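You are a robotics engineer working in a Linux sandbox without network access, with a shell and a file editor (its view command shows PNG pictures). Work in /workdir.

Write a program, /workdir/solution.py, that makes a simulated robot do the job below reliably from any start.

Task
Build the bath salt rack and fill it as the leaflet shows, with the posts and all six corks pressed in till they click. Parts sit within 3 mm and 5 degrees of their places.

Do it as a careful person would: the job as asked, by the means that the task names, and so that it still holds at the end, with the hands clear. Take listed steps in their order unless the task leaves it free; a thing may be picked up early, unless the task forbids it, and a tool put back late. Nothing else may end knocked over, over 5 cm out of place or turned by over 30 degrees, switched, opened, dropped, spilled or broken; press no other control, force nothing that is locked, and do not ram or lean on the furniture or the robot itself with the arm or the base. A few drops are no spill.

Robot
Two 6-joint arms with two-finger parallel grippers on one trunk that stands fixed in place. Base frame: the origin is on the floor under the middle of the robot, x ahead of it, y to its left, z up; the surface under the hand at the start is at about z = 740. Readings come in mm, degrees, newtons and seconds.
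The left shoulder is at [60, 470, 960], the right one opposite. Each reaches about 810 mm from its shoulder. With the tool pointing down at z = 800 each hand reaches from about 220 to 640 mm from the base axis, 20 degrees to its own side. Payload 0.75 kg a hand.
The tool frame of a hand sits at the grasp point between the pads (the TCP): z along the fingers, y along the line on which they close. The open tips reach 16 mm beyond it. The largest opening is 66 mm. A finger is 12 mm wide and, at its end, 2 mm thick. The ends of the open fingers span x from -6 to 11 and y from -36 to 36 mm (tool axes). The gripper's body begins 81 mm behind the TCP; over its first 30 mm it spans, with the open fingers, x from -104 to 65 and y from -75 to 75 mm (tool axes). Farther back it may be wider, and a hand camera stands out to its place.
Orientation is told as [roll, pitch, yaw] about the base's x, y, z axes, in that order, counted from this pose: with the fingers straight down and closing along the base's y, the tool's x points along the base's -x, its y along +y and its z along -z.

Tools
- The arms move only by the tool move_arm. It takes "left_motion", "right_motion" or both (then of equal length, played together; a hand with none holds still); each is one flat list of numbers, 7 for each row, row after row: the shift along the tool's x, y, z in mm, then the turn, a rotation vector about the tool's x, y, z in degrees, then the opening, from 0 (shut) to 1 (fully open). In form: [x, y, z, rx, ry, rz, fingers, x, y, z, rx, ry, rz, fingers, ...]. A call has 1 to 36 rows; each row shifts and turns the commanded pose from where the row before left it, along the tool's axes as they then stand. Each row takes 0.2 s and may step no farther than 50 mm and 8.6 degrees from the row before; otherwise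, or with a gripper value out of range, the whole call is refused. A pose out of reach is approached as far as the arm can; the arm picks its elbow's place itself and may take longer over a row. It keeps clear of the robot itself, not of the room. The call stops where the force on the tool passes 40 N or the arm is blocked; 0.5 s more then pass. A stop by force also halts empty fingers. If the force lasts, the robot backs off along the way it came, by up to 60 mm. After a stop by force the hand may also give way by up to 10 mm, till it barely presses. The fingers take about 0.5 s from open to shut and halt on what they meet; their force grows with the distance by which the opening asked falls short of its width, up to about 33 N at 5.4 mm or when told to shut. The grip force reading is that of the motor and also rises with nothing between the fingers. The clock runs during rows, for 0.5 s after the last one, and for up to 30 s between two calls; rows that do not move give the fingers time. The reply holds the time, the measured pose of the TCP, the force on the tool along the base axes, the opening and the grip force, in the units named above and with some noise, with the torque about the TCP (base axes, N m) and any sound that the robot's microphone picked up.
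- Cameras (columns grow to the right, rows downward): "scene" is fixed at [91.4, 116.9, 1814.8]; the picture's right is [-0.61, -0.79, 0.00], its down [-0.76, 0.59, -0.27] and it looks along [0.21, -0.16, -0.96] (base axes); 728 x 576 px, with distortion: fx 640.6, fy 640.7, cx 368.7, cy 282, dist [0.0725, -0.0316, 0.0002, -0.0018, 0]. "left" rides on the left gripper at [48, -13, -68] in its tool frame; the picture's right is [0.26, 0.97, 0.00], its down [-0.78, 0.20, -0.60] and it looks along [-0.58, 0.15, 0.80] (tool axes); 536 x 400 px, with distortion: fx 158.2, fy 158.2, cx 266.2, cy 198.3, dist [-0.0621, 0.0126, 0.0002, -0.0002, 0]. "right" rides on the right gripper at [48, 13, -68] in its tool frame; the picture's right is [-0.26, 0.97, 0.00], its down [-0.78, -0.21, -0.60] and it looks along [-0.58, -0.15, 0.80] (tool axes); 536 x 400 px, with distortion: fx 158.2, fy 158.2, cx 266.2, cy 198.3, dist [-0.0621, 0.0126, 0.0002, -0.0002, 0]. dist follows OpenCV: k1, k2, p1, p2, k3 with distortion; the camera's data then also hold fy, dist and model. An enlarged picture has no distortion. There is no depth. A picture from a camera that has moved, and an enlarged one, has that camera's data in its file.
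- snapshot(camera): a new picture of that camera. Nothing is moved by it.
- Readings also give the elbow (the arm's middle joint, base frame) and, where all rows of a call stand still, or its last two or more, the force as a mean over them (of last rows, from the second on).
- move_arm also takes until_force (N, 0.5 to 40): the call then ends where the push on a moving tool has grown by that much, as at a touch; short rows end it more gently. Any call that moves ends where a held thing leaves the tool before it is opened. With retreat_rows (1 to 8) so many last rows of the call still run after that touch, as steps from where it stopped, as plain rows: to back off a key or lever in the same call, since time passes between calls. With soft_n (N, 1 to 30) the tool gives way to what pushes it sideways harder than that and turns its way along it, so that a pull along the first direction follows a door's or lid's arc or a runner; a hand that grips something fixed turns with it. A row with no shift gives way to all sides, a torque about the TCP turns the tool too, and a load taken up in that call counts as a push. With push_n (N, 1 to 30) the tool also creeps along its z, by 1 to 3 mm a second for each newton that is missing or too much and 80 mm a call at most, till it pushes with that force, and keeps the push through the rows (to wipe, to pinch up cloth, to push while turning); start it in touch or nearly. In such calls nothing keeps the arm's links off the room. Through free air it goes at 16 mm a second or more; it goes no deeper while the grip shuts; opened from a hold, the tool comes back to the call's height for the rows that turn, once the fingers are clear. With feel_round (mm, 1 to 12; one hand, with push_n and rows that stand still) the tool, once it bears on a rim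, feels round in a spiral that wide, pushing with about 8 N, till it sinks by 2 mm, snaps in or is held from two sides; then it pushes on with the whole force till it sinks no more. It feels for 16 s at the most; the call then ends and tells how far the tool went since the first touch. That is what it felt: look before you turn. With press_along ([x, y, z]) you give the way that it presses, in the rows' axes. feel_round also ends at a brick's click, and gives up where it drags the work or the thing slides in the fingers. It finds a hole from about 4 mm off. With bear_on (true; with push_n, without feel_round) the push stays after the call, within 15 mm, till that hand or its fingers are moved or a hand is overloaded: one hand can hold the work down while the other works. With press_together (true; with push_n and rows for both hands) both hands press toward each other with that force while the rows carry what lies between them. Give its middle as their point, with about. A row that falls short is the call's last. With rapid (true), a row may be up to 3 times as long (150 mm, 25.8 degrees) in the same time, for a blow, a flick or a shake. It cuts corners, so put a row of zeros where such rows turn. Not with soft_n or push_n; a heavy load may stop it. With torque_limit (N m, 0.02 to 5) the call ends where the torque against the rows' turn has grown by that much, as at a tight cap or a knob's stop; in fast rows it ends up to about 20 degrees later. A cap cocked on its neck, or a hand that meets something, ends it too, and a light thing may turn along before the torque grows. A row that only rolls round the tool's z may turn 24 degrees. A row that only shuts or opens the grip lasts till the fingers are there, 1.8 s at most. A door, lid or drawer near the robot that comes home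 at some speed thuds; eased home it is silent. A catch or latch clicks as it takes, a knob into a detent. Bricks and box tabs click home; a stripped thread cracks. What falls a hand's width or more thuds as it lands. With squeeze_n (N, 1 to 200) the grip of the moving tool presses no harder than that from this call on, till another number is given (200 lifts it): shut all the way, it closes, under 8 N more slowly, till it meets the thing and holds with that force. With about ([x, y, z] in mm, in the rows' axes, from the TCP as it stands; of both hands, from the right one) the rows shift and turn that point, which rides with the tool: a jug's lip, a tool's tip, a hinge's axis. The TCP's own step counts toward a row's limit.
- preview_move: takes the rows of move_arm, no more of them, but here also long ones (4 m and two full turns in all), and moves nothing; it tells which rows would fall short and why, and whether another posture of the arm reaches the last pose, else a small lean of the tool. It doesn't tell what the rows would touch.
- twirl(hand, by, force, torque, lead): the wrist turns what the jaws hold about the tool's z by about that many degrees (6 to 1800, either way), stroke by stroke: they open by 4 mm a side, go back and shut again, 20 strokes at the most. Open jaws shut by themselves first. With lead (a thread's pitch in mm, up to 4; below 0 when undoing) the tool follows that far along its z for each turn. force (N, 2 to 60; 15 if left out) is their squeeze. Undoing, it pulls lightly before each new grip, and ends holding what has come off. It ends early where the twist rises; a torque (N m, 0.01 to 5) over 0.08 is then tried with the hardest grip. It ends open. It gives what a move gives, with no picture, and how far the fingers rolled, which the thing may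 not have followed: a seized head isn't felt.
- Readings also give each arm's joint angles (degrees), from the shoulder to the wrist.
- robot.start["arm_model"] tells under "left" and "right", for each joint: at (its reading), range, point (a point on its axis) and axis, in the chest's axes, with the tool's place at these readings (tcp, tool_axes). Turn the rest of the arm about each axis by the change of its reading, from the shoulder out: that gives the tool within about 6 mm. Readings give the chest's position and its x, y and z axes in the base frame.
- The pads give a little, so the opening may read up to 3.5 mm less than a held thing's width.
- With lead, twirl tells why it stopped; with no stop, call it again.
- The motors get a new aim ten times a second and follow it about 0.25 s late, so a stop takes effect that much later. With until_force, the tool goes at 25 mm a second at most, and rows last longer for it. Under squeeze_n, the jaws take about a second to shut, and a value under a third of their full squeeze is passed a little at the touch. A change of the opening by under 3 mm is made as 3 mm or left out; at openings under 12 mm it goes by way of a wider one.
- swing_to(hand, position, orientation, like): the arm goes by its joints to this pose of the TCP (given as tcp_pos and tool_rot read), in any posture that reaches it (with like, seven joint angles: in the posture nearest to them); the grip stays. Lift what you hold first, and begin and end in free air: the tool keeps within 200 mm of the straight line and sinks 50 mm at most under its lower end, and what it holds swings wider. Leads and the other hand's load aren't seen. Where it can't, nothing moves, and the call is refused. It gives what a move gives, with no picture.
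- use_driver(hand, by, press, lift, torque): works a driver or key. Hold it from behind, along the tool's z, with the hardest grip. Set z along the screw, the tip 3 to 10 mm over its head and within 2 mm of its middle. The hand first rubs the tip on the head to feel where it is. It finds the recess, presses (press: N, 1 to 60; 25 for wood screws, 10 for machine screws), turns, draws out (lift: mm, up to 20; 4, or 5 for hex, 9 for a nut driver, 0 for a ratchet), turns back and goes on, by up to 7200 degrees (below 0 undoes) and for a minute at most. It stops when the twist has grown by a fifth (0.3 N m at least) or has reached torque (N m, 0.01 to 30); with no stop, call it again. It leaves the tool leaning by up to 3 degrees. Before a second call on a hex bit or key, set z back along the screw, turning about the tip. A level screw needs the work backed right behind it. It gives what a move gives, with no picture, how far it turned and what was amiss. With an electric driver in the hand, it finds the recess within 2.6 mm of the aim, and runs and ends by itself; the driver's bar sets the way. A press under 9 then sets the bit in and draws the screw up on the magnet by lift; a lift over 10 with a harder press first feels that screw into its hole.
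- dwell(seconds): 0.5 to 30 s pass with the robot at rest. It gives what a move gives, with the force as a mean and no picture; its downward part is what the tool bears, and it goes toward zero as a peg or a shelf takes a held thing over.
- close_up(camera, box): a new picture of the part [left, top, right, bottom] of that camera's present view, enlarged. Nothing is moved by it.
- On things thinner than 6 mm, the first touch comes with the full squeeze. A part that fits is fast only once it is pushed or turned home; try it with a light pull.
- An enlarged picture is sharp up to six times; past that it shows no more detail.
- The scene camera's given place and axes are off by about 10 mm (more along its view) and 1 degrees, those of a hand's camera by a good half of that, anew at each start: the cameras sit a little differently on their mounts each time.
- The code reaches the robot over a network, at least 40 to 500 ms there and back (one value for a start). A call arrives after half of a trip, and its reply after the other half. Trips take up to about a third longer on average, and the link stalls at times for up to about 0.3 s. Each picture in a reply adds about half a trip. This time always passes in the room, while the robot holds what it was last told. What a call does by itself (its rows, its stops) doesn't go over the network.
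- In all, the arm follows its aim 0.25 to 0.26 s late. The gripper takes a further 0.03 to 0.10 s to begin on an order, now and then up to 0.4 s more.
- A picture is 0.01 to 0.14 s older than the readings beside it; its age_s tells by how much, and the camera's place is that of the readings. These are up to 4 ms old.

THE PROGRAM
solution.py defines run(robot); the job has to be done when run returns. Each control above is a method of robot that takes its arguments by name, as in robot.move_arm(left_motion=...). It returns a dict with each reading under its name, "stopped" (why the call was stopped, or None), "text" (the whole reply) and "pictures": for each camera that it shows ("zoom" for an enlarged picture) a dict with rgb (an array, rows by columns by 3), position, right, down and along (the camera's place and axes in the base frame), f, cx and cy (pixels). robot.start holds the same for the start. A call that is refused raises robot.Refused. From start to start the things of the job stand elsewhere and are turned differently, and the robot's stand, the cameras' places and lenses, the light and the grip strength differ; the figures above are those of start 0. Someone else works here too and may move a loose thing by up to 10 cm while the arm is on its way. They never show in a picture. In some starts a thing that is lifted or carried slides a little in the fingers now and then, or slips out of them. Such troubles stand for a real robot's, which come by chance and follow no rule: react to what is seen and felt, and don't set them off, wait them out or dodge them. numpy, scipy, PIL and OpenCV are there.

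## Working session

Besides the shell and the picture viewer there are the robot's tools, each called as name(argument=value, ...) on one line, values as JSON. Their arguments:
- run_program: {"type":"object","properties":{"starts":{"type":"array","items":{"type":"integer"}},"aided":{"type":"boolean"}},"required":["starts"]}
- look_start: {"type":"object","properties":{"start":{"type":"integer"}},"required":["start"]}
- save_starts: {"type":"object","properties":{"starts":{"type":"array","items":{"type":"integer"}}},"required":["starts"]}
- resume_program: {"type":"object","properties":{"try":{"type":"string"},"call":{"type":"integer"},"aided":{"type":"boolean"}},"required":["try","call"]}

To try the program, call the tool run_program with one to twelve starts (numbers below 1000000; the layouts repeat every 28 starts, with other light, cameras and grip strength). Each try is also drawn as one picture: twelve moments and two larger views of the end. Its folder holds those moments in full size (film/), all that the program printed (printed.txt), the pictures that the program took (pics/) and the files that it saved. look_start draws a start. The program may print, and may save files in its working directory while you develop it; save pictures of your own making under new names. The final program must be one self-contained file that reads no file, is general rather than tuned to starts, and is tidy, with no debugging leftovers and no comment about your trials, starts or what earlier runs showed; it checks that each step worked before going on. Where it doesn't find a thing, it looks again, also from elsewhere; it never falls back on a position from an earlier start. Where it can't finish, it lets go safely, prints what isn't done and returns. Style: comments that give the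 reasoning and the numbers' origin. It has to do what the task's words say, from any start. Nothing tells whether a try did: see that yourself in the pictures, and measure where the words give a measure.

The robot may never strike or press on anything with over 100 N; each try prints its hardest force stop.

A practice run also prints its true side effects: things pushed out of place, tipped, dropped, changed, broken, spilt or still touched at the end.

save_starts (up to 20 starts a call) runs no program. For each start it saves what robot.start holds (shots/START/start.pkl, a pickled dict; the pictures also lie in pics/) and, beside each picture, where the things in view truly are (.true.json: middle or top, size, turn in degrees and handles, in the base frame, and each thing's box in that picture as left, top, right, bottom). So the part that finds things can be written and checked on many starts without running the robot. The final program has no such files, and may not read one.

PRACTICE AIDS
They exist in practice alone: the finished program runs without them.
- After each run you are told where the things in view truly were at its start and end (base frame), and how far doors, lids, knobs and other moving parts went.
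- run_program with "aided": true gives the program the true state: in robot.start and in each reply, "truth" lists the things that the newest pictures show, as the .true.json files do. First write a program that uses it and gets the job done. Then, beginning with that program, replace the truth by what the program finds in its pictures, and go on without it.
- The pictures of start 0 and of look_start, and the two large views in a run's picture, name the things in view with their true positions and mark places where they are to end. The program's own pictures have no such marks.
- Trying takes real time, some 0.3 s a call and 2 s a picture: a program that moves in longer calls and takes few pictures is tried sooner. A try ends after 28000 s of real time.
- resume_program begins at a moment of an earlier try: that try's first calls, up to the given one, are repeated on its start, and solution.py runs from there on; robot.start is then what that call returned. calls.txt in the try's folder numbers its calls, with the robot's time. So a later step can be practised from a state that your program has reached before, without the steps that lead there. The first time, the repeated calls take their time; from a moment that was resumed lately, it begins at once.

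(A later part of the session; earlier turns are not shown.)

```bash
cd /workdir && cat src/65_survey.py dev/debug.py dev/pre.py
```

```text
# ----------------------------------------------------------------------------------------------
# Finding things.
# ----------------------------------------------------------------------------------------------
def around(thing, margin):
    """The corners of a box round a thing, for framing it."""
    points = apply(thing.T, thing.shape.fixed[:, 0])
    return lattice(np.c_[points.min(axis=0) - margin, points.max(axis=0) + margin], 1e3)


def stock_of(board):
    """What a board holds in places of its own.  Each is checked before it is taken."""
    if board.kind == 'tube board':
        return [Thing('tube', board.T @ pose((x, y, PLATE)), board) for x, y in TUBE_HOLES]
    if board.kind == 'cork board':
        return ([Thing('post', board.T @ pose((x, y, CORK_STRIP_TOP - POST_LOW)), board) for x, y in POST_HOLES]
                + [Thing('rail', board.T @ pose(RAIL_ON_BOARD), board)])
    return []


class Scout:
    # Points to look at, within the arms' reach: for a board (mirrored for the right one) and for the foot.
    LOOKOUTS = {'tube board': [(420, 280), (480, 160), (380, 380), (520, 300)],
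                'cork board': [(420, -280), (480, -160), (380, -380), (520, -300)],
                'foot': [(440, -60), (440, 60), (380, -120), (380, 120), (500, -120), (500, 120)]}
    # Views for loose corks: a point on the cork board, and the tool's azimuth and tilt.
    CORK_VIEWS = [((-50, 20), 0, 15), ((-30, 110), 40, 20), ((70, 0), 0, 0), ((-40, -150), -20, 10),
                  ((-40, 260), 40, 15), ((60, 200), 40, 10), ((-60, 380), 50, 25), ((-20, -300), -20, 10),
                  ((170, 0), 0, 10), ((170, -150), 0, 10)]

    def __init__(self, world):
        self.world = world
        self.wood = np.array([0.2, 0.35, 5.2])  # the boards' tint and log brightness, till the right camera has seen them

    def park(self, hand):
        """Takes a hand out of the other's way, in front of its own shoulder.  A load stays upright."""
        T = tool_pose((260, hand.sign * 500, 1040), 0, 0)
        if hand.held:
            R = turn(-heading(hand.T[:, 2] - 0.2 * hand.T[:, 0]) * Z) @ hand.T[:3, :3]
            T = pose(T[:3, 3] + (60 + hand.link.hand * R[0, 2]) * X, R)
        if norm(difference(T, hand.T)[:3]) > 40:
            self.world.travel(hand, T)

    def make_way(self, hand):
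        self.park(self.world.hands[hand is self.world.left])

    def face(self, hand, point, distance, azimuth=0, tilt=10):
        """Takes an empty hand's camera to that distance from a point, which it then sees beside the fingers.

        They leave the view free from 16 degrees behind the tool's axis to 28 degrees ahead of it.
        """
        options = []
        for a in azimuth + np.arange(-40, 41, 20):
            for t in range(0, 55, 5):
                eye = point - distance * tool_pose(point, a, t + 6)[:3, 2]
                T = tool_pose(eye, a, t) @ pose(-hand.mount[:3, 3])
                options.append((hand.awkwardness(T) + abs(a - azimuth) / 40 + abs(t - tilt) / 15, T))
        for cost, T in sorted(options, key=lambda option: option[0]):
            if cost < np.inf and not hand.held and self.world.clearance(hand, T, FULL_OPENING) > 25:
                self.make_way(hand)
                hand.opening = FULL_OPENING
                self.world.travel(hand, T)
                return True
        return False

    # ---- the big things

    def prepare(self):
        """Raises both hands clear of the table, and measures their cameras' places."""
        for hand in self.world.hands:
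            hand.run(hand.swing(hand.T, tool_pose((300, hand.sign * 300, 1120), 0, 15)))
        for hand in self.world.hands:
            for tilt in (0, 25, 10):
                if hand.calibrate_camera():
                    break
                hand.run(hand.swing(hand.T, tool_pose((300, hand.sign * (300 + 4 * tilt), 1100), 0, tilt)))

    def find_big(self, kind):
        """Searches for a board or the foot from one lookout after another, and measures it from close by."""
        world, base = self.world, self.world.the(kind)
        if base is None:
            base = Thing(kind, pose(-1000 * Z))
            world.things += [base] + stock_of(base)
        for x, y in self.LOOKOUTS[kind]:
            hand, side = world.left if y > 0 else world.right, np.sign(y) * (kind != 'foot')
            if not self.face(hand, np.array([x, y, TABLE_Z]), 450, 0, 15):
                continue
            picture = hand.picture()
            others = [thing for thing in world.things if thing.kind in ON_TABLE and thing is not base]
            score, T = spot_slab(picture, kind, range(-40, 41, 4) if side else range(-90, 90, 4), others, side)
            trace('spot', kind, float(score), T[:2, 3], heading(T[:, 0]))
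            if score < 0.35:
                continue
            world.spotted(hand, base, T @ pose(R=turn(180 * Z * (T[:3, 0] @ base.T[:3, 0] < 0))))
            if world.locate(hand, [picture], base, 0.45) and self.face(hand, base.middle, 330):
                picture = hand.picture(around(base, 15))
                if world.locate(hand, [picture], base, 0.55) and (side or self._turn_label(picture, base)):
                    return picture
        raise Trouble(f'the {kind} is not to be found')

    def compare_arms(self):
        """Lets both hands see the foot, which ties what the one has measured to the other's."""
        foot = self.world.the('foot')
        for hand in self.world.hands:
            if self.face(hand, foot.middle, 330, -30 * hand.sign):
                if not self.world.locate(hand, [hand.picture(around(foot, 40))], foot):
                    raise Lost(foot)

    def _turn_label(self, picture, foot):
        """Turns the bare foot's frame round if its white label lies at +x.  Its wood is 0.7 more tinted."""
        if self.world.family(foot) != [foot]:
            return True
        tints = []
        for x in (-26, 26):
            pixels = picture.project(apply(foot.T, [(x, y, FOOT_SIZE[2]) for y in range(-36, 37, 2)]))
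            seen = picture.shows(pixels)
            tints.append(np.median(picture.sample(picture.tint, pixels)[seen].sum(axis=1)) if seen.sum() > 12 else np.nan)
        if tints[0] > tints[1]:
            foot.T = foot.T @ pose(R=turn(180 * Z))
        return abs(tints[0] - tints[1]) > 0.3

    def name_tubes(self, picture):
        """Gives each tube its salt's name, looking from right above those that this picture doesn't show."""
        world, tubes = self.world, self.world.all('tube')
        hues = [salt_hue(picture, tube, world.things) for tube in tubes]
        for i, tube in list(enumerate(tubes)) * 2:
            if hues[i] is None and self.face(world.left, tube.at(0, 0, TUBE_LENGTH), 220, -20, 5):
                picture = world.left.picture(around(tube.on, 15))
                if world.locate(world.left, [picture], tube.on):
                    hues = [salt_hue(picture, t, world.things) if hue is None else hue for t, hue in zip(tubes, hues)]
        if None in hues:
            raise Trouble('the colours of the salts are not seen')
        misses = np.abs(wrap(np.subtract.outer(hues, list(HUES.values()))))
        trace('hues', np.array(hues))
        for i, k in zip(*linear_sum_assignment(misses ** 2)):
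            tubes[i].name = list(HUES)[k] + ' tube'

    def find_edge(self):
        world, board = self.world, self.world.the('cork board')
        for x, y in ((-120, 200), (-160, 100), (-200, 0), (-260, 0)):
            if self.face(world.right, board.at(x, y, 0), 330, 0, 5):
                picture = world.right.picture()
                edge = front_edge(picture) if world.locate(world.right, [picture], board) else None
                if edge is not None:
                    world.edge = inverse(board.T) @ edge
                    return
        raise Trouble("the table's edge is not to be found")

    # ---- corks

    def loose_corks(self):
        """Those on the table count as sitting on the cork board too, since they are measured from it."""
        return [cork for cork in self.world.all('cork') if cork.on is self.world.the('cork board')]

    def _add_view(self, views, point, distance, azimuth, tilt, reach):
        """Goes to look at a point on the cork board, and adds what a picture of so many mm round it says."""
        world, hand, board = self.world, self.world.right, self.world.the('cork board')
        if self.face(hand, board.at(*point), distance, azimuth, tilt):
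            try:
                picture = world.look(hand, board, board.at(*point) + lattice([(-reach, reach)] * 2 + [(0, 0)], 1e3))[-1]
                views.append(Clues(picture, world.things, self.wood))
                self.wood = views[-1].wood
            except Lost:
                pass
        for view in views:
            view.follow(board)

    def find_corks(self):
        """Forgets the loose corks and searches for them anew, view by view, until all six are known."""
        world, board, views, mistaken = self.world, self.world.the('cork board'), [], []
        world.things = world.besides(self.loose_corks())
        for (x, y), azimuth, tilt in self.CORK_VIEWS:
            self._add_view(views, (x, y, 10), 330, azimuth, tilt, 170)
            tried = []
            while len(views) > 1 and len(world.all('cork')) < 6 and len(tried) < 16:
                # Only the last views search among the strangers behind the board.
                blobs = [(size, near) for view in views for size, near in view.blobs()
                         if size > 2.5 and all(norm(near - old) > 9 for old in tried + mistaken) and near[2] < TABLE_Z + 70
                         and world.on_table(near) > -8 and (world.room_behind(near[None])[0] > 5 or x > 100)]
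                if not blobs:
                    break
                tried.append(max(blobs, key=lambda blob: blob[0])[1])
                merit, cork = identify_cork(views, world.things, tried[-1])
                if merit < 1.0 or world.on_table(cork.middle) < -3:
                    continue
                trace('CORK', merit, cork.middle, angle_between(cork.axis, Z), heading(cork.axis))
                behind = world.room_behind(cork.middle[None])[0] < 40
                cork.on, cork.sure = board, merit > 1.7 and cork.axis[2] > 0.995 and not behind
                world.things.append(cork)
                if (merit < 1.5 or behind) and not self.examine(cork):
                    mistaken.append(tried[-1])
                for view in views:
                    view.follow(board)
                    view.explain(world.all('cork'))
            if len(world.all('cork')) == 6:
                break
        for view in views: show(view.picture, world.all('cork'), world.besides(world.all('cork')), 'corks')

    def examine(self, cork):
        """Makes sure from close by how a cork lies.  If it isn't there, it is forgotten."""
        world, board = self.world, self.world.the('cork board')
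        if world.room_behind(cork.middle[None])[0] < 40:
            self.look_behind(cork)
        near, views = apply(inverse(board.T), cork.middle), []
        world.things.remove(cork)
        for azimuth, distance in ((-25, 190), (35, 190), (0, 260), (20, 300)):
            if len(views) < 2:
                self._add_view(views, near, distance, azimuth, 15, 75)
        record('examine', self, views, board.at(*near))
        merit, found = identify_cork(views, world.things, board.at(*near)) if views else (0, None)
        trace('EXAMINED', merit, found and (found.middle, angle_between(found.axis, Z), heading(found.axis)))
        if merit > 1.0:
            cork.T, cork.sure = found.T, True
            world.things.append(cork)
            show(views[-1].picture, [cork], world.besides([cork]), 'examined')
        return merit > 1.0

    def look_behind(self, cork):
        """Maps the bare table round a cork that lies near the strangers, so that the hand may go there."""
        world, hand = self.world, self.world.right
        if self.face(hand, cork.middle, 330, 0, 0):
            picture = hand.picture()
            if world.locate(hand, [picture], cork.on):
                bare = (from_above(picture, TABLE_Z)[1] > 0.9) | (np.linalg.norm((GRID - cork.middle)[..., :2], axis=-1) < 28)
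                world.note_bare(bare)
                show(picture, [cork], [], 'behind')

    def free_spot(self):
        """A point on the cork board's far side from the rack, with nothing but table 5 cm round it."""
        world, hand, board = self.world, self.world.right, self.world.the('cork board')
        for tilt in (5, 20):
            if self.face(hand, board.at(-30, -200, 0), 300, 0, tilt):
                picture = hand.picture()
                if world.locate(hand, [picture], board):
                    table = from_above(picture, TABLE_Z)[1]
                    for x, y in ((x, y) for y in (-200, -270, -340) for x in (-70, 0, 70)):
                        spot = board.at(x, y, 0)
                        if np.mean(table[np.linalg.norm((GRID - spot)[..., :2], axis=-1) < 50]) > 0.97:
                            return np.array([x, y, 0.0])
        raise Trouble('there is no free spot on the table')


import os,pickle
np.set_printoptions(suppress=True,linewidth=220,precision=1)
LOG=open('log.txt','w'); NSHOW=[0]; CALLS=[0]
def trace(*a): print(f'[{CALLS[0]}]',*[round(x,2) if isinstance(x,float) else x for x in a],file=LOG,flush=True)
def show(pic,things,others,tag):
    s=1.5;im=cv2.resize(pic.rgb[...,::-1].astype(np.uint8),None,fx=s,fy=s,interpolation=cv2.INTER_CUBIC)
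    e=Edges(pic,things,others) if things else None
    if e and e.count:
        o,st=e.nearest(1.5)
        for p,a,b in zip(e.pixels,o,st):
            cv2.circle(im,tuple(int(v) for v in ((p+.5)*s-.5)*4),4,(0,255,0) if b>.25 and abs(a)<1 else (255,80,0),-1,cv2.LINE_AA,2)
    os.makedirs('v',exist_ok=True);NSHOW[0]+=1
    cv2.imwrite(f'v/{CALLS[0]:04d}_{NSHOW[0]%100:02d}_{tag.replace(" ","")}.jpg',im,[cv2.IMWRITE_JPEG_QUALITY,85])
class Spy:
    def __init__(s,r): s.r=r;s.start=r.start;s.Refused=r.Refused;s.truth=r.start.get('truth')
    def __getattr__(s,n):
        def f(**k):
            CALLS[0]+=1;x=getattr(s.r,n)(**k)
            if 'truth' in x: s.truth=x['truth']
            t=[l for l in x['text'].splitlines() if not l.startswith(('left_','right_','chest','time','stops so','taken')) and 'times; it has' not in l and 'joints allow a turn' not in l]
            if t: trace('      ROBOT:',' | '.join(t))
            return x
        return f
import sys,types
def _reg():
    m=sys.modules.setdefault(Hand.__module__,types.ModuleType(Hand.__module__))
    for k,v in list(globals().items()):
        if isinstance(v,type) and not hasattr(m,k): setattr(m,k,v)
class _P(pickle.Pickler):
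    def persistent_id(s,o):
        if isinstance(o,Spy): return 'robot'
        if isinstance(o,type) and globals().get(o.__name__) is o: return o.__name__
def checkpoint(W,tag=''):
    os.makedirs('cp',exist_ok=True);trace('CHECKPOINT',tag)
    with open(f'cp/{CALLS[0]}.pkl','wb') as f: _P(f).dump(W)
def _pic_get(p): return dict(jpg=cv2.imencode('.jpg',p.rgb.astype(np.uint8),[cv2.IMWRITE_JPEG_QUALITY,97,cv2.IMWRITE_JPEG_SAMPLING_FACTOR,cv2.IMWRITE_JPEG_SAMPLING_FACTOR_444])[1],blind=cv2.imencode('.png',(p.blind*255).astype(np.uint8))[1],T=p.T,focal=p.focal,centre=p.centre,dist=p.dist)
def _pic_set(p,d):
    if 'jpg' not in d: p.__dict__.update(d);p.whole=p.dist.any();return
    T=d['T'];p.__init__(dict(rgb=cv2.imdecode(d['jpg'],1),f=d['focal'][0],fy=d['focal'][1],cx=d['centre'][0],cy=d['centre'][1],dist=d['dist'],right=T[:3,0],down=T[:3,1],along=T[:3,2],position=T[:3,3]))
    p.blind=cv2.imdecode(d['blind'],0).astype(np.float32)/255
Picture.__getstate__=_pic_get;Picture.__setstate__=_pic_set
Clues.__getstate__=lambda c:dict(picture=c.picture,wood=c.wood)
def record(tag,*objs):
    os.makedirs('rec',exist_ok=True)
    with open(f'rec/{CALLS[0]:04d}_{tag}.pkl','wb') as f: _P(f).dump(objs)
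def unrecord(f):
    class U(pickle.Unpickler):
        def persistent_load(s,i): return None if i=='robot' else globals()[i]
    return U(open(f,'rb')).load()
def restore(robot,run,n):
    class U(pickle.Unpickler):
        def persistent_load(s,i): return robot if i=='robot' else globals()[i]
    CALLS[0]=n
    return U(open(f'/workdir/runs/{run}/cp/{n}.pkl','rb')).load()
import traceback
_run=run
def run(robot):
    try: body(Spy(robot))
    except Exception as e:
        trace(traceback.format_exc());print('ended',repr(e)[:80])
```

```bash
cd /workdir && cat dev/ent.py | head -40; cat L; cat dev/ld.py; cat ed.py; ls runs | tail -30
```

```text
import sys,re,glob
for f in sorted(sum([glob.glob(f'runs/{a}*/log.txt') for a in sys.argv[1:]],[])):
    L=open(f).read().splitlines();name=None;out=[];cur=None;first=True
    for l in L:
        m=re.match(r'\[\d+\] plan (.*?) (left|right) ([\d.inf]+) ?([\d.]+)?',l)
        if m: name=m[1];lean=m[4]
        m=re.match(r'\[\d+\]   refine (.*?) ([\d.]+) \d+ \[(.*?)\]',l)
        if m: ref=m
        if '   at [' in l:
            v=[float(x) for x in ref[3].split()];out.append(f'(m{ref[2]} sw{(v[3]**2+v[4]**2)**.5:.1f})')
        m=re.match(r'\[(\d+)\]   enter (\d) (\S+) (\S+) (\S+)',l)
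        if m:
            if float(m[5])<-2.5: out.append(f'IN@{m[2]} {m[3]} {m[4]} |')
            elif m[2]=='9': out.append(f'FAIL z{m[5]} |')
        if 'DONE' in l or 'TROUBLE' in l:
            if out: print(f[5:16],name,lean,*out)
            out=[]
#!/bin/bash
# L run from to [width]
awk -v a=$2 -v b=$3 '{n=substr($1,2)+0} n>=a&&n<=b' runs/$1/log.txt | grep -v "guess" | cut -c1-${4:-200}
import pickle,time,sys,glob,os
exec(open('/workdir/solution.py').read().replace("LOG=open('log.txt','w')","LOG=sys.stdout"))
class Rb: pass
def cp(run,n): return restore(Rb(),run,n)
def sub(p,old,new,n=1):
    p='/workdir/src/'+p+'.py' if '/' not in p else p
    s=open(p).read();assert s.count(old)>=1,(p,old[:60]);assert n!=1 or s.count(old)==1,(p,'many',old[:60])
    open(p,'w').write(s.replace(old,new))
def between(p,a,b,new):
    p='/workdir/src/'+p+'.py';s=open(p).read();i=s.index(a);j=s.index(b,i+1) if b else len(s)
    open(p,'w').write(s[:i]+new+s[j:])
025_start64
025_start65
025_start66
025_start69
025_start70
025_start71
025_start82
026_start65
026_start66
026_start69
026_start82
027_start100
027_start101
027_start102
027_start103
027_start85
027_start88
027_start90
027_start91
027_start93
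027_start95
027_start96
027_start99
028_start103
029_start103
030_start103
031_start88
032_start96
033_start85
034_start85
```

```bash
cd /workdir && cat src/30_vision.py src/35_search.py
```

```text
# ----------------------------------------------------------------------------------------------
# Seeing.  A thing is found by laying its edges on those of a picture.
# ----------------------------------------------------------------------------------------------
class Picture:
    def __init__(self, data):
        self.rgb = np.asarray(data['rgb'], np.float32)
        self.size = np.array(self.rgb.shape[1::-1])
        self.focal = np.array([data['f'], data.get('fy', data['f'])])
        self.centre = np.array([data['cx'], data['cy']])
        self.dist = np.asarray(data.get('dist', np.zeros(5)), float)
        self.whole = self.dist.any()                            # an enlarged picture has no distortion
        axes = np.linalg.svd(np.c_[data['right'], data['down'], data['along']])
        self.T = pose(data['position'], axes[0] @ axes[2])      # corrected by whoever knows better
        self.blind = np.zeros(self.rgb.shape[:2], np.float32)   # 1 where the fingers are
        self.smooth = cv2.GaussianBlur(self.rgb, (0, 0), 0.9)
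        # The tint, red over green and green over blue, is much the same in light and in shadow.
        # The 12 keeps the grain of dark places out of it.
        self.tint = -np.diff(np.log(self.smooth + 12), axis=2)
        layers = np.dstack([self.smooth, self.tint[..., 0]])
        self.slopes = [cv2.Sobel(layers, -1, dx, 1 - dx, ksize=3) / 8 for dx in (1, 0)]
        self.light = cv2.GaussianBlur(self.rgb.mean(axis=2), (0, 0), 3.0) + 12

    @property
    def eye(self):
        return self.T[:3, 3]

    def project(self, points):
        """Pixels of points; far outside the picture for those that lie behind or beside the lens."""
        p = (np.asarray(points, float) - self.eye) @ self.T[:3, :3]
        x, y = np.moveaxis(p[..., :2] / np.maximum(p[..., 2:], 1e-3), -1, 0)
        k1, k2, p1, p2, k3 = self.dist
        r2 = np.minimum(x * x + y * y, 1.5 * np.sum((self.size / 2 / self.focal) ** 2))
        radial = 1 + r2 * (k1 + r2 * (k2 + r2 * k3))
        bent = np.stack([x * radial + 2 * p1 * x * y + p2 * (r2 + 2 * x * x),
                         y * radial + 2 * p2 * x * y + p1 * (r2 + 2 * y * y)], axis=-1)
        return np.where(p[..., 2:] > 5, np.clip(bent * self.focal + self.centre, -9e3, 9e3), -9e3)

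    def rays(self, pixels):
        K = np.array([[self.focal[0], 0, self.centre[0]], [0, self.focal[1], self.centre[1]], [0, 0, 1]])
        flat = cv2.undistortPoints(np.asarray(pixels, float).reshape(-1, 1, 2), K, self.dist)[:, 0]
        return np.c_[flat, np.ones(len(flat))] @ self.T[:3, :3].T

    @staticmethod
    def sample(layer, pixels, outside=0.0):
        grid = np.asarray(pixels, np.float32)
        flat = grid if grid.ndim == 3 else grid.reshape(-1, 1, 2)
        out = cv2.remap(layer, flat, None, cv2.INTER_LINEAR, borderValue=(outside,) * 4)
        return out.reshape(grid.shape[:-1] + layer.shape[2:])

    def shows(self, pixels, margin=3):
        inside = np.all((pixels > margin) & (pixels < self.size - 1 - margin), axis=-1)
        return inside & (self.sample(self.blind, pixels) < 0.5)


def first_hit(things, eye, rays, grow=0.0):
    first = np.full(len(rays), np.inf)
    for thing in things:
        first = np.minimum(first, thing.shape.hit(apply(inverse(thing.T), eye), rays @ thing.T[:3, :3], grow))
    return first


class Edges:
    """The edge points of some things that a picture should show, and what it shows around them."""

    def __init__(self, picture, things, others):
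        self.picture, parts, eye = picture, [], picture.eye
        for thing in things:
            place, tangent, out, outline = thing.shape.edges(apply(inverse(thing.T), eye))
            R = thing.T[:3, :3].T
            parts.append((apply(thing.T, place), tangent @ R, out @ R, outline,
                          (place[:, 2] < 0.1) & (thing.kind in ON_TABLE)))
        place, tangent, out, outline, low = [np.concatenate(column) for column in zip(*parts)]
        pixels = picture.project(place)
        keep = picture.shows(pixels) if len(place) else np.zeros(0, bool)
        rays = place[keep] - eye
        keep[keep] = (first_hit(things, eye, rays, -0.3) > 0.995) & (first_hit(others, eye, rays, 0.5) > 0.98)
        self.place, self.pixels, self.count = place[keep], pixels[keep], int(keep.sum())
        along = picture.project(self.place + 0.1 * tangent[keep]) - self.pixels
        # Points that crowd together in the picture tell no more than one in every three pixels.
        self.weight = np.minimum(1, np.linalg.norm(along, axis=1) * 10 * SPACING / 3)
        # An edge that lies on the table is lost in its own shadow: good to search by, but not to measure.
        self.weight *= np.where(low[keep], 0.15, 1.0)
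        self.normal = unit(along) @ np.array([[0.0, 1], [-1, 0]])
        outward = picture.project(self.place + 0.1 * out[keep]) - self.pixels
        self.normal *= np.where(np.sum(outward * self.normal, axis=1) < 0, -1, 1)[:, None]
        beyond = self.place + 1.5 * unit(out[keep]) - eye
        self.on_table = outline[keep] & np.isinf(first_hit(list(things) + list(others), eye, beyond))

    def jacobian(self, pivot):
        """Pixels across each edge per mm of shift and per degree of turn about the pivot."""
        shift = np.stack([np.sum((self.picture.project(self.place + 0.1 * axis) - self.pixels) * self.normal, axis=1)
                          for axis in np.eye(3)], axis=1) * 10
        return np.c_[shift, np.radians(np.cross(self.place - pivot, shift))]

    def profiles(self, offsets):
        """At these offsets across each edge: the slope along it, and how much of an edge it is (0..1)."""
        picture = self.picture
        grid = self.pixels[:, None] + offsets[None, :, None] * self.normal[:, None]
        gx, gy = [picture.sample(layer, grid) for layer in picture.slopes]
        nx, ny = self.normal[:, 0, None, None], self.normal[:, 1, None, None]
        across, along = gx * nx + gy * ny, gy * nx - gx * ny
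        slope = np.linalg.norm(across[..., :3], axis=-1)
        clean = np.maximum(slope - 1.5 * np.linalg.norm(along[..., :3], axis=-1), 0)
        contrast = clean / picture.sample(picture.light, grid, 255.0)
        reddening = np.maximum(across[..., 3] - 1.5 * np.abs(along[..., 3]), 0)
        # Half marks go to a slope of 4 % of the brightness a pixel, about four times the grain.
        strength = contrast ** 2 / (contrast ** 2 + 0.04 ** 2)
        to_red = reddening ** 2 / (reddening ** 2 + 0.06 ** 2)
        strength = np.where(self.on_table[:, None], 0.5 * strength + 0.5 * to_red, strength)
        seen = picture.shows(grid, 1)
        return slope * seen, strength * seen

    def nearest(self, reach):
        """Offset and strength of the best edge within reach of each point."""
        offsets = np.arange(-reach - 0.5, reach + 0.6, 0.5)
        slope, strength = self.profiles(offsets)
        before, here, after = slope[:, :-2], slope[:, 1:-1], slope[:, 2:]
        strength = np.where((here > before) & (here >= after), strength[:, 1:-1], 0)
        best = np.argmax(strength * np.exp(-(offsets[1:-1] / reach) ** 2), axis=1)
        a, b, c, strength = [v[np.arange(self.count), best] for v in (before, here, after, strength)]
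        return offsets[best + 1] + 0.25 * np.clip((c - a) / np.maximum(2 * b - a - c, 1e-6), -1, 1), strength


class Fit:
    """Moves things as one rigid body until their edges lie on those of the pictures.

    spread: the doubt about their pose, as a 6 x 6 matrix whose columns are one-sigma steps about the pivot.
    The things get their new poses; move is the rigid motion that they made, match the share of
    their edges that was found, and doubt what is left of the spread, as a covariance.
    """
    random = np.random.default_rng(0)

    def __init__(self, pictures, things, others, pivot, spread, search=True):
        self.pictures, self.things, self.others = pictures, things, others
        self.pivot, self.spread = np.asarray(pivot, float), spread
        self.began = [thing.T for thing in things]
        self.state = np.zeros(spread.shape[1])
        self.move, self.match, self.count = np.eye(4), 0.0, 0
        self.doubt = spread @ spread.T
        scatter = np.eye(len(self.state))
        for _ in range(4 * search):
            scatter = self._search(scatter)
            if scatter is None:
                break
        for reach in (3.0, 2.5, 2.0, 1.5, 1.5):
            self._polish(reach)

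    def _set(self, state):
        self.state = state
        self.move = nudged(pose(self.pivot), self.spread @ state) @ pose(-self.pivot)
        for thing, T in zip(self.things, self.began):
            thing.T = self.move @ T

    def _edges(self):
        views = [e for e in (Edges(p, self.things, self.others) for p in self.pictures) if e.count]
        if sum(e.count for e in views) < 10:
            return [], None, None
        pivot = apply(self.move, self.pivot)
        return (views, np.concatenate([e.jacobian(pivot) for e in views]) @ self.spread,
                np.concatenate([e.weight for e in views]))

    def _search(self, scatter):
        """Tries many poses at once on the edge profiles and narrows down round the best of them."""
        views, J, weight = self._edges()
        if not views:
            return None
        sway = np.sqrt(np.mean(np.sum((J @ scatter) ** 2, axis=1)))
        if sway < 1.0:
            return None
        reach = int(min(80, 3 * sway + 4))
        profile = np.concatenate([e.profiles(np.arange(-reach, reach + 1.0))[1] for e in views])
        some = self.random.choice(len(J), min(len(J), 300), replace=False, p=weight / weight.sum())
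        J, profile, mean = J[some], profile[some].astype(np.float32), np.zeros(len(self.state))
        for _ in range(2):
            # The profiles are widened to the gaps between the trials, so that none falls through.
            width = max(1.0, 0.25 * np.sqrt(np.mean(np.sum((J @ scatter) ** 2, axis=1))))
            wide = cv2.dilate(profile, np.ones((1, 2 * int(width / 2) + 1), np.uint8))
            wide = np.pad(cv2.GaussianBlur(wide, (2 * int(2 * width) + 1, 1), 0.7 * width), ((0, 0), (1, 1)))
            trials = mean + self.random.standard_normal((3000, len(mean))) @ scatter.T
            column = np.clip(np.rint(trials @ J.T).astype(int) + reach + 1, 0, 2 * reach + 2)
            score = wide[np.arange(len(J)), column].mean(axis=1)
            score -= 0.004 * np.sum((self.state + trials) ** 2, axis=1)
            best = trials[np.argsort(-score)[:30]]
            mean = best[:6].mean(axis=0)
            scatter = np.linalg.cholesky((best - mean).T @ (best - mean) / len(best) + 0.03 * scatter @ scatter.T)
        self._set(self.state + mean)
        return scatter

    def _polish(self, reach):
        views, J, weight = self._edges()
        if not views:
            self.match = self.count = 0
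            return
        offset, strength = [np.concatenate(v) for v in zip(*[e.nearest(reach) for e in views])]
        step = np.zeros(len(self.state))
        for _ in range(4):
            miss = offset - J @ step
            # Neighbours share their errors, so each point counts as if it were off by a whole pixel.
            w = weight * strength / (1 + (miss / (0.4 * reach)) ** 2) ** 2
            H = J.T @ (J * w[:, None]) + np.eye(len(step))
            step = np.linalg.solve(H, J.T @ (w * offset) - self.state)
        self._set(self.state + step)
        self.count = float(weight.sum())
        self.match = float(np.sum(weight * (strength > 0.25) * (np.abs(miss) < 1.0)) / self.count)
        self.doubt = self.spread @ np.linalg.inv(H) @ self.spread.T


# ----------------------------------------------------------------------------------------------
# Searching by colour, for things whose place isn't known well enough to go by their edges.
# ----------------------------------------------------------------------------------------------
CELL = 4.0
GRID = np.stack(np.meshgrid(np.arange(100, 820, CELL), np.arange(-760, 760, CELL), [0.0], indexing='ij'), -1)[:, :, 0]


def ramp(value, low, high):
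    return np.clip((value - low) / (high - low), 0, 1)


def from_above(picture, z):
    """The picture laid flat on the grid at that height: how much each cell looks like wood, and like the table.

    The table's red over green exceeds its green over blue by about 1; wood has 0.3 to 0.7 of both.
    """
    points = GRID + z * Z
    pixels = picture.project(points)
    seen = picture.shows(pixels) & (unit(picture.eye - points)[..., 2] > 0.5)
    red, yellow = np.moveaxis(picture.sample(picture.tint, pixels), -1, 0)
    table = ramp(red - yellow, 0.25, 0.55)
    return seen * ramp(yellow, -0.1, 0.3) * (1 - table), seen * table


def spot_slab(picture, kind, yaws, taken, side=0):
    """The flat pose at which a wooden slab of that kind fits best: wood within, table around, nothing taken."""
    half = SHAPES[kind].boxes[0][1]
    wood, table = from_above(picture, TABLE_Z + 2 * half[2])
    for thing in taken:
        middle, size = thing.shape.boxes[0]
        wood[np.all(np.abs(apply(inverse(thing.T), GRID) - middle)[..., :2] < size[:2] + 4, axis=-1)] = 0
    steps = np.arange(-46, 47) * CELL
    offsets, best = np.stack(np.meshgrid(steps, steps, [0.0], indexing='ij'), -1)[:, :, 0], (-1.0, None)
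    for yaw in yaws:
        outside = np.max(np.abs(offsets @ turn(yaw * Z))[..., :2] - half[:2], axis=-1)
        inner, ring = outside < -2, (outside > 2) & (outside < 20)
        score = cv2.filter2D(wood - table, -1, inner / inner.sum() - ring / ring.sum(), borderType=cv2.BORDER_CONSTANT) / 2
        score[side * GRID[..., 1] < 0] = -1
        if score.max() > best[0]:
            best = score.max(), flat_pose(*GRID.reshape(-1, 3)[score.argmax(), :2], yaw)
    return best


def front_edge(picture):
    """A pose on the table's front edge, facing inward, from where the red begins; None if little of it is seen."""
    table = from_above(picture, TABLE_Z)[1]
    seen = picture.shows(picture.project(GRID + TABLE_Z * Z))
    red = cv2.erode((table > 0.5).astype(np.uint8), np.ones((2, 3)), anchor=(1, 0)) > 0
    first, columns = red.argmax(axis=0), np.arange(red.shape[1])
    before = np.maximum(first - 3, 0)
    good = red.any(axis=0) & seen[before, columns] & (first > 3)
    x, y = GRID[first, columns][good, :2].T - np.array([[CELL / 2], [0]])
    good = np.abs(y - picture.eye[1]) < 300
    if good.sum() < 40:
        return None
    x, y = x[good], y[good]
    slope = min(np.arange(-0.2, 0.2, 0.005), key=lambda b: np.mean(np.minimum(np.abs(x - b * y - np.median(x - b * y)), 6)))
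    start = np.median(x - slope * y)
    return flat_pose(start, 0, -heading((1, slope))) if np.sum(np.abs(x - slope * y - start) < 5) > 35 else None


def floor_map(things, corner, size):
    """The height of whatever is highest, for each square millimetre of a patch of the table."""
    cells = np.stack(np.meshgrid(np.arange(size), np.arange(size), [0.0], indexing='ij'), -1).reshape(-1, 3)
    eye = np.r_[corner[:2] + size / 2, 1e5]
    depth = first_hit(things, eye, cells + (*corner[:2], TABLE_Z) - eye)
    return (eye[2] + np.minimum(depth, 1) * (TABLE_Z - eye[2])).reshape(size, size)


def strip_points(board):
    """Points on the tops of a board's two strips."""
    return np.concatenate([apply(board.T, middle + half * lattice([(-0.8, 0.8), (-0.9, 0.9), (1, 1)], 0.05))
                           for middle, half in board.shape.boxes[1:3]])


def wood_colour(picture, colour, things):
    """The median colour of the boards' pale wood in a picture, or None if they are out of view."""
    points = np.concatenate([strip_points(thing) for thing in things if thing.kind.endswith('board')])
    pixels = picture.project(points)
    seen = picture.shows(pixels) & (first_hit(things, picture.eye, points - picture.eye) > 0.99)
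    return np.median(picture.sample(colour, pixels)[seen], axis=0) if seen.sum() > 60 else None


def salt_hue(picture, tube, things):
    """The hue of a tube's salt, which shows its true colour only through the mouth; None if that is hidden."""
    points = apply(tube.T, [(x, y, SALT_LEVEL) for x in range(-8, 9) for y in range(-8, 9) if np.hypot(x, y) <= 8])
    mouth = points + (picture.eye - points) * (TUBE_LENGTH - SALT_LEVEL) / (picture.eye - points)[:, 2:]
    pixels, wood = picture.project(points), wood_colour(picture, picture.tint, things)
    seen = picture.shows(pixels) & (np.linalg.norm(mouth - tube.at(0, 0, TUBE_LENGTH), axis=1) < 8.5)
    if seen.sum() < 20 or wood is None:
        return None
    # Under white light the wood's tint is 0.2 and 0.35; what differs from that is the camera's cast.
    red, yellow = np.median(picture.sample(picture.tint, pixels)[seen], axis=0) - wood + (0.2, 0.35)
    return heading((red + yellow / 2, 0.866 * yellow))


class Clues:
    """How much each pixel of a picture looks like a cork's head and like its plug, from -1 to 1.

    All is counted from the boards' pale wood, which takes the camera's colour cast and exposure out.
    A head is 0.1 redder than that wood, 0.1 less yellow and 0.55 darker; a plug is much like the wood.
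    """

    def __init__(self, picture, things, wood):
        """wood: its colour in an earlier picture, for one that shows none."""
        self.picture = picture
        colour = np.dstack([picture.tint, np.log(picture.smooth.mean(axis=2) + 12)])
        seen = wood_colour(picture, colour, things)
        self.wood = wood if seen is None else seen
        red, yellow, light = np.moveaxis(colour - self.wood, -1, 0)
        table, bright = ramp(red - yellow, 0.5, 0.75), ramp(light, -0.32, -0.15)
        head = (ramp(red - yellow, 0.07, 0.15) * ramp(red, -0.02, 0.04) * ramp(yellow, -0.3, -0.22)
                * ramp(light, -1.6, -1.3) * (1 - bright) * (1 - table))
        plug = (1 - ramp(red - yellow, 0.25, 0.45)) * ramp(light, -0.75, -0.3) * (1 - head)
        # Shaded wood, a head's side and a plug in its head's shadow look alike, and count for little.
        self.head = (1.15 * head - 0.15 - 0.85 * np.maximum(table, bright)).astype(np.float32)
        self.plug = (plug - np.maximum(table, 0.4 * head)).astype(np.float32)
        self.depth, self.anchor = None, None
        self.explain(things)

    def follow(self, board):
        """Keeps the picture's pose true to the board, whose place gets better known with every look."""
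        if self.anchor is None:
            self.anchor = inverse(board.T) @ self.picture.T
        self.picture.T = board.T @ self.anchor

    def explain(self, things):
        """Notes how far along each pixel's ray the first known thing is, and which pixels show a cork."""
        picture, step = self.picture, 2
        columns, rows = [np.arange(step / 2 - 0.5, n, step) for n in picture.size]
        rays = unit(picture.rays(np.stack(np.meshgrid(columns, rows), axis=-1)))
        solid, cork = [cv2.resize(np.minimum(hit, 5e3).reshape(len(rows), -1).astype(np.float32), tuple(picture.size),
                                  interpolation=cv2.INTER_NEAREST)
                       for hit in (first_hit(things, picture.eye, rays),
                                   first_hit([t for t in things if t.kind in ('cork', 'post', 'tube')], picture.eye, rays, 1.5))]
        self.depth = solid if self.depth is None else np.minimum(self.depth, solid)
        self.head[cork < 5e3] = np.minimum(self.head[cork < 5e3], 0)
        self.plug[solid < 5e3] = np.minimum(self.plug[solid < 5e3], 0)

    def blobs(self):
        """The places and areas (mm^2) of patches that look like part of a cork's head."""
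        picture, found = self.picture, []
        mask = cv2.morphologyEx(((self.head > 0.2) & (picture.blind < 0.1)).astype(np.uint8), cv2.MORPH_OPEN, np.ones((3, 3)))
        thickness = cv2.distanceTransform(mask, cv2.DIST_L2, 3)
        for row, column in np.argwhere((thickness >= cv2.dilate(thickness, np.ones((15, 15)))) & (thickness > 1.9)):
            ray = picture.rays([column, row])[0]
            if unit(ray)[2] < -0.4:
                reach = min(self.depth[row, column] / norm(ray), (TABLE_Z - picture.eye[2]) / ray[2]) + 17 / ray[2]
                found.append((thickness[row, column] * reach / picture.focal[0], picture.eye + reach * ray))
        return found

    def score(self, shape, R, places):
        """For a cork turned by R at each of the places: the area (mm^2) that speaks for it, less that against."""
        picture, middle = self.picture, places.mean(axis=0) + R[:, 2] * shape.height / 2
        along = unit(middle - picture.eye)
        steps = np.arange(-shape.radius, shape.radius, 2.0)
        sheet = np.stack(np.meshgrid(steps, steps, [0.0]), -1).reshape(-1, 3) @ turn_between(Z, along).T
        eye, rays = (picture.eye - places.mean(axis=0)) @ R, (middle + sheet - picture.eye) @ R
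        hit = shape.hit(eye, rays)
        skin = eye + rays[hit < np.inf] * hit[hit < np.inf, None]
        points = places[:, None] + skin @ R.T
        pixels = picture.project(points)
        seen = picture.shows(pixels) & (picture.sample(self.depth, pixels) > np.linalg.norm(points - picture.eye, axis=-1) - 3)
        likeness = np.where(skin[:, 2] > PLUG_LENGTH - 0.01, picture.sample(self.head, pixels), picture.sample(self.plug, pixels))
        return 4 * np.sum(seen * likeness, axis=1), 4 * np.sum(seen, axis=1)


# A cork rests on its plug, on its head, on its head's side, or on the rims of both, which tips it by 22 degrees.
CORK_RESTS = [np.eye(3), turn(180 * X)] + [turn(a * Z) @ turn(tilt * Y) for tilt in (90, 68) for a in range(0, 360, 20)]


def guess_cork(clues, things, near):
    """The resting poses near a point that best explain the pictures: area for, area seen, pose; best first."""
    shape, reach, guesses = SHAPES['cork'], 36, []
    floor = floor_map(things, near - reach, 2 * reach + 1)
    steps = np.arange(-12, 13, 2.0)
    shifts = np.stack(np.meshgrid(steps, steps, [0.0]), -1).reshape(-1, 3)
    for R in CORK_RESTS:
        rim = (shape.fixed[::2, 0] - 17.5 * Z) @ R.T
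        cells = np.clip(np.rint(shifts[:, None, :2] + 0.95 * rim[:, :2] + reach).astype(int), 0, 2 * reach)
        heights = np.max(floor[cells[..., 0], cells[..., 1]] - rim[:, 2], axis=1)
        places = np.c_[near[:2] + shifts[:, :2], heights] - 17.5 * R[:, 2]
        if R[2, 2] > 0.99:
            holes = [board.at(x, y, CORK_STRIP_TOP - PLUG_LENGTH) for board in things if board.kind == 'cork board'
                     for x, y in CORK_HOLES]
            places = np.array([hole for hole in holes if norm((hole - near)[:2]) < 20] + list(places))
        good, seen = np.sum([clue.score(shape, R, places) for clue in clues], axis=0)
        guesses.append((good.max(), seen[good.argmax()], pose(places[good.argmax()], R)))
    return sorted(guesses, key=lambda guess: -guess[0])


def identify_cork(clues, things, near):
    """The cork near a point and its merit: about 2 for a clear one, under 0.9 for other things.

    The best few guesses are fitted by their edges, which decide.
    """
    best, tested, guesses = (0.0, None), [], guess_cork(clues, things, near)
    if guesses[0][0] < max(100, 0.15 * guesses[0][1]):
        return best
    for good, _, T in guesses:
        # Lying guesses come in dozens; only the few best and unlike ones of each tilt are worth a fit.
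        alike = [angle_between(T[:3, 2], axis) for axis in tested if abs(axis[2] - T[2, 2]) < 0.1]
        if abs(T[2, 2]) < 0.9 and (len(alike) > 2 or good < 100 or min(alike, default=90) < 50):
            continue
        tested.append(T[:3, 2])
        cork, lying = Thing('cork', T), abs(T[2, 2]) < 0.9
        fit = Fit([clue.picture for clue in clues], [cork], things, cork.middle,
                  np.diag([1.5, 1.5, 1.0, 6, 6, 10] if lying else [2.5, 2.5, 1.0, 4, 4, 0.1]))
        good, seen = np.sum([clue.score(cork.shape, cork.T[:3, :3], cork.T[None, :3, 3]) for clue in clues], axis=0)[:, 0]
        merit = good / max(seen, 300) + 1.5 * fit.match * min(1, fit.count / 30)
        trace('    guess', angle_between(cork.axis, Z), heading(cork.axis), good, seen, fit.match, fit.count, merit)
        if merit > best[0]:
            best = merit, cork
    return best
```

```bash
cd /workdir && cat > dev/ent3.py <<'E'
import sys,re,glob,numpy as np,collections
D=collections.defaultdict(list)
for f in sorted(sum([glob.glob(f'runs/{a}*/log.txt') for a in sys.argv[1:]],[])):
    name=None;mouthno=0
    for l in open(f):
        m=re.match(r'\[\d+\] plan (.*?) (left|right) ',l)
        if m: name=m[1].split()[-1]
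        if 'sunk' in l: mouthno=1
        if '   at [' in l and name!='tube': mouthno=0
        if 'plan' in l or 'TROUBLE' in l: mouthno=0
        m=re.match(r'\[(\d+)\]   enter (\d+) (\S+) (\S+) (\S+)',l)
        if m: D[name+str(mouthno*(name=='tube'))].append([int(m[2])]+[float(m[i]) for i in (3,4,5)])
for k,v in D.items():
    v=np.array(v);ok=v[:,3]<-2.5
    print(k,len(v),'in',ok.sum(),'by peck:',' '.join(f'{int(i)}:{ok[v[:,0]==i].sum()}/{(v[:,0]==i).sum()}' for i in np.unique(v[:,0])))
    print('   IN mean',v[ok,1:].mean(0).round(1),'sd',v[ok,1:].std(0).round(1),' miss mean',v[~ok,1:].mean(0).round(1),'sd',v[~ok,1:].std(0).round(1))
E
python3 dev/ent3.py 024; python3 dev/ent3.py 025;  python3 dev/ent3.py 027; cat exp/ent.py | tail -12
```

```text
post0 28 in 10 by peck: 0:5/11 1:2/6 2:3/4 3:0/1 4:0/1 5:0/1 6:0/1 7:0/1 8:0/1 9:0/1
   IN mean [-0.9  0.4 -4.4] sd [1.6 0.7 1.5]  miss mean [ 1.6  0.3 -1.1] sd [1.5 1.4 0.8]
rail0 6 in 5 by peck: 0:4/5 1:1/1
   IN mean [-1.   0.1 -4.9] sd [0.9 0.5 1.2]  miss mean [-1.5  0.4 -1.9] sd [0. 0. 0.]
tube0 165 in 23 by peck: 0:18/36 1:3/18 2:0/15 3:0/15 4:1/15 5:1/14 6:0/13 7:0/13 8:0/13 9:0/13
   IN mean [-1.2 -0.  -6.2] sd [1.2 1.  2.6]  miss mean [ 0.4  0.1 -0.2] sd [1.7 1.2 2.9]
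tube1 21 in 20 by peck: 0:19/20 1:1/1
   IN mean [-1.2  0.3 -4.9] sd [0.9 0.7 1.7]  miss mean [-0.2  0.7 -2.5] sd [0. 0. 0.]
cork0 41 in 17 by peck: 0:13/19 1:4/6 2:0/2 3:0/2 4:0/2 5:0/2 6:0/2 7:0/2 8:0/2 9:0/2
   IN mean [-1.3 -0.3 -6.6] sd [0.8 0.9 1.1]  miss mean [ 1.1 -0.6 -0.5] sd [1.1 1.5 0.5]
post0 39 in 16 by peck: 0:8/16 1:2/8 2:3/6 3:2/3 4:0/1 5:0/1 6:0/1 7:0/1 8:0/1 9:1/1
   IN mean [-0.9  0.6 -4.3] sd [0.9 0.7 1.2]  miss mean [ 1.   0.1 -0.8] sd [1.3 0.7 0.7]
rail0 9 in 8 by peck: 0:7/8 1:1/1
   IN mean [-1.1 -0.1 -4.9] sd [0.6 0.6 0.9]  miss mean [-0.6 -0.2 -2.2] sd [0. 0. 0.]
tube0 51 in 47 by peck: 0:43/47 1:4/4
   IN mean [-1.3  0.2 -5.5] sd [0.8 0.5 1.4]  miss mean [-1.4  0.3 -1.8] sd [0.5 1.  0.5]
tube1 43 in 42 by peck: 0:41/42 1:1/1
   IN mean [-1.   0.1 -4.6] sd [0.9 0.6 1.2]  miss mean [-0.7  0.2 -1.9] sd [0. 0. 0.]
cork0 182 in 41 by peck: 0:26/46 1:5/20 2:1/15 3:0/14 4:1/14 5:1/13 6:1/12 7:1/11 8:1/10 9:0/9 10:0/9 11:4/9
   IN mean [-1.5  0.1 -6.2] sd [1.  1.1 1.3]  miss mean [ 0.8 -0.6 -0.4] sd [1.1 1.2 0.7]
post0 90 in 22 by peck: 0:11/24 1:4/13 2:1/9 3:2/8 4:1/6 5:0/5 6:0/5 7:0/5 8:1/5 9:1/4 10:0/3 11:1/3
   IN mean [-1.5  0.2 -3.8] sd [1.3 0.5 1.1]  miss mean [-0.6  0.  -0.3] sd [1.4 1.1 1. ]
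rail0 18 in 11 by peck: 0:9/11 1:0/2 2:0/2 3:1/2 4:1/1
   IN mean [-1.2 -0.2 -5.1] sd [0.8 0.6 1.7]  miss mean [-1.2  0.6 -2.2] sd [0.4 0.2 0.2]
tube0 67 in 66 by peck: 0:65/66 1:1/1
   IN mean [-1.3  0.2 -4.7] sd [0.8 0.8 1.6]  miss mean [-1.7  1.1 -1.9] sd [0. 0. 0.]
tube1 74 in 65 by peck: 0:61/66 1:0/4 2:4/4
   IN mean [-1.  -0.  -4.2] sd [0.8 0.7 1.4]  miss mean [-1.6 -0.2 -2.1] sd [0.8 0.9 0.3]
cork0 1032 in 60 by peck: 0:21/115 1:1/94 2:1/93 3:2/92 4:6/90 5:2/84 6:0/82 7:0/82 8:0/82 9:11/82 10:6/71 11:10/65
   IN mean [-1.4 -0.1 -6.2] sd [1.1 1.2 1.5]  miss mean [-0.6 -0.4  0.4] sd [1.6 1.3 0.6]
            if r[-1][2]>-2.5 and a!=b: r.append(stroke([(-1.5,(a+(b-a)*s)*out+e,L,F) for s in (.2,.4,.6,.8,1)]))
            if r[-1][2]>-3 and L2!=L: r.append(stroke([(-2.5,b*(1-s/2)*out+e,L+(L2-L)*s,F) for s in (.25,.5,.75,1)]))
            trace('TRY',name,np.array([e@out,e@side]),*r,'IN' if r[-1][2]<-3 else '')
            hand.glide(w.over(hand,seat,like,mouth+8),25,free=False)
            w.watch(hand,seat,touched=True)
        hand.rise(10)
STRATS=[('drag14',14,2.2,-4,2,3),('drag10',10,2.2,-4,2,2),('drag17',17,2.5,-4,2,3)]
def pick(robot):
    best=[]
    for run,n in (('027_start96',445),('027_start99',612),('027_start85',391)):
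        j=restore(robot,run,n);best.append((norm(j.world.right.reading[:3,3]-robot.start['right_tcp_pos']),run,n))
    return min(best)[1:]
```

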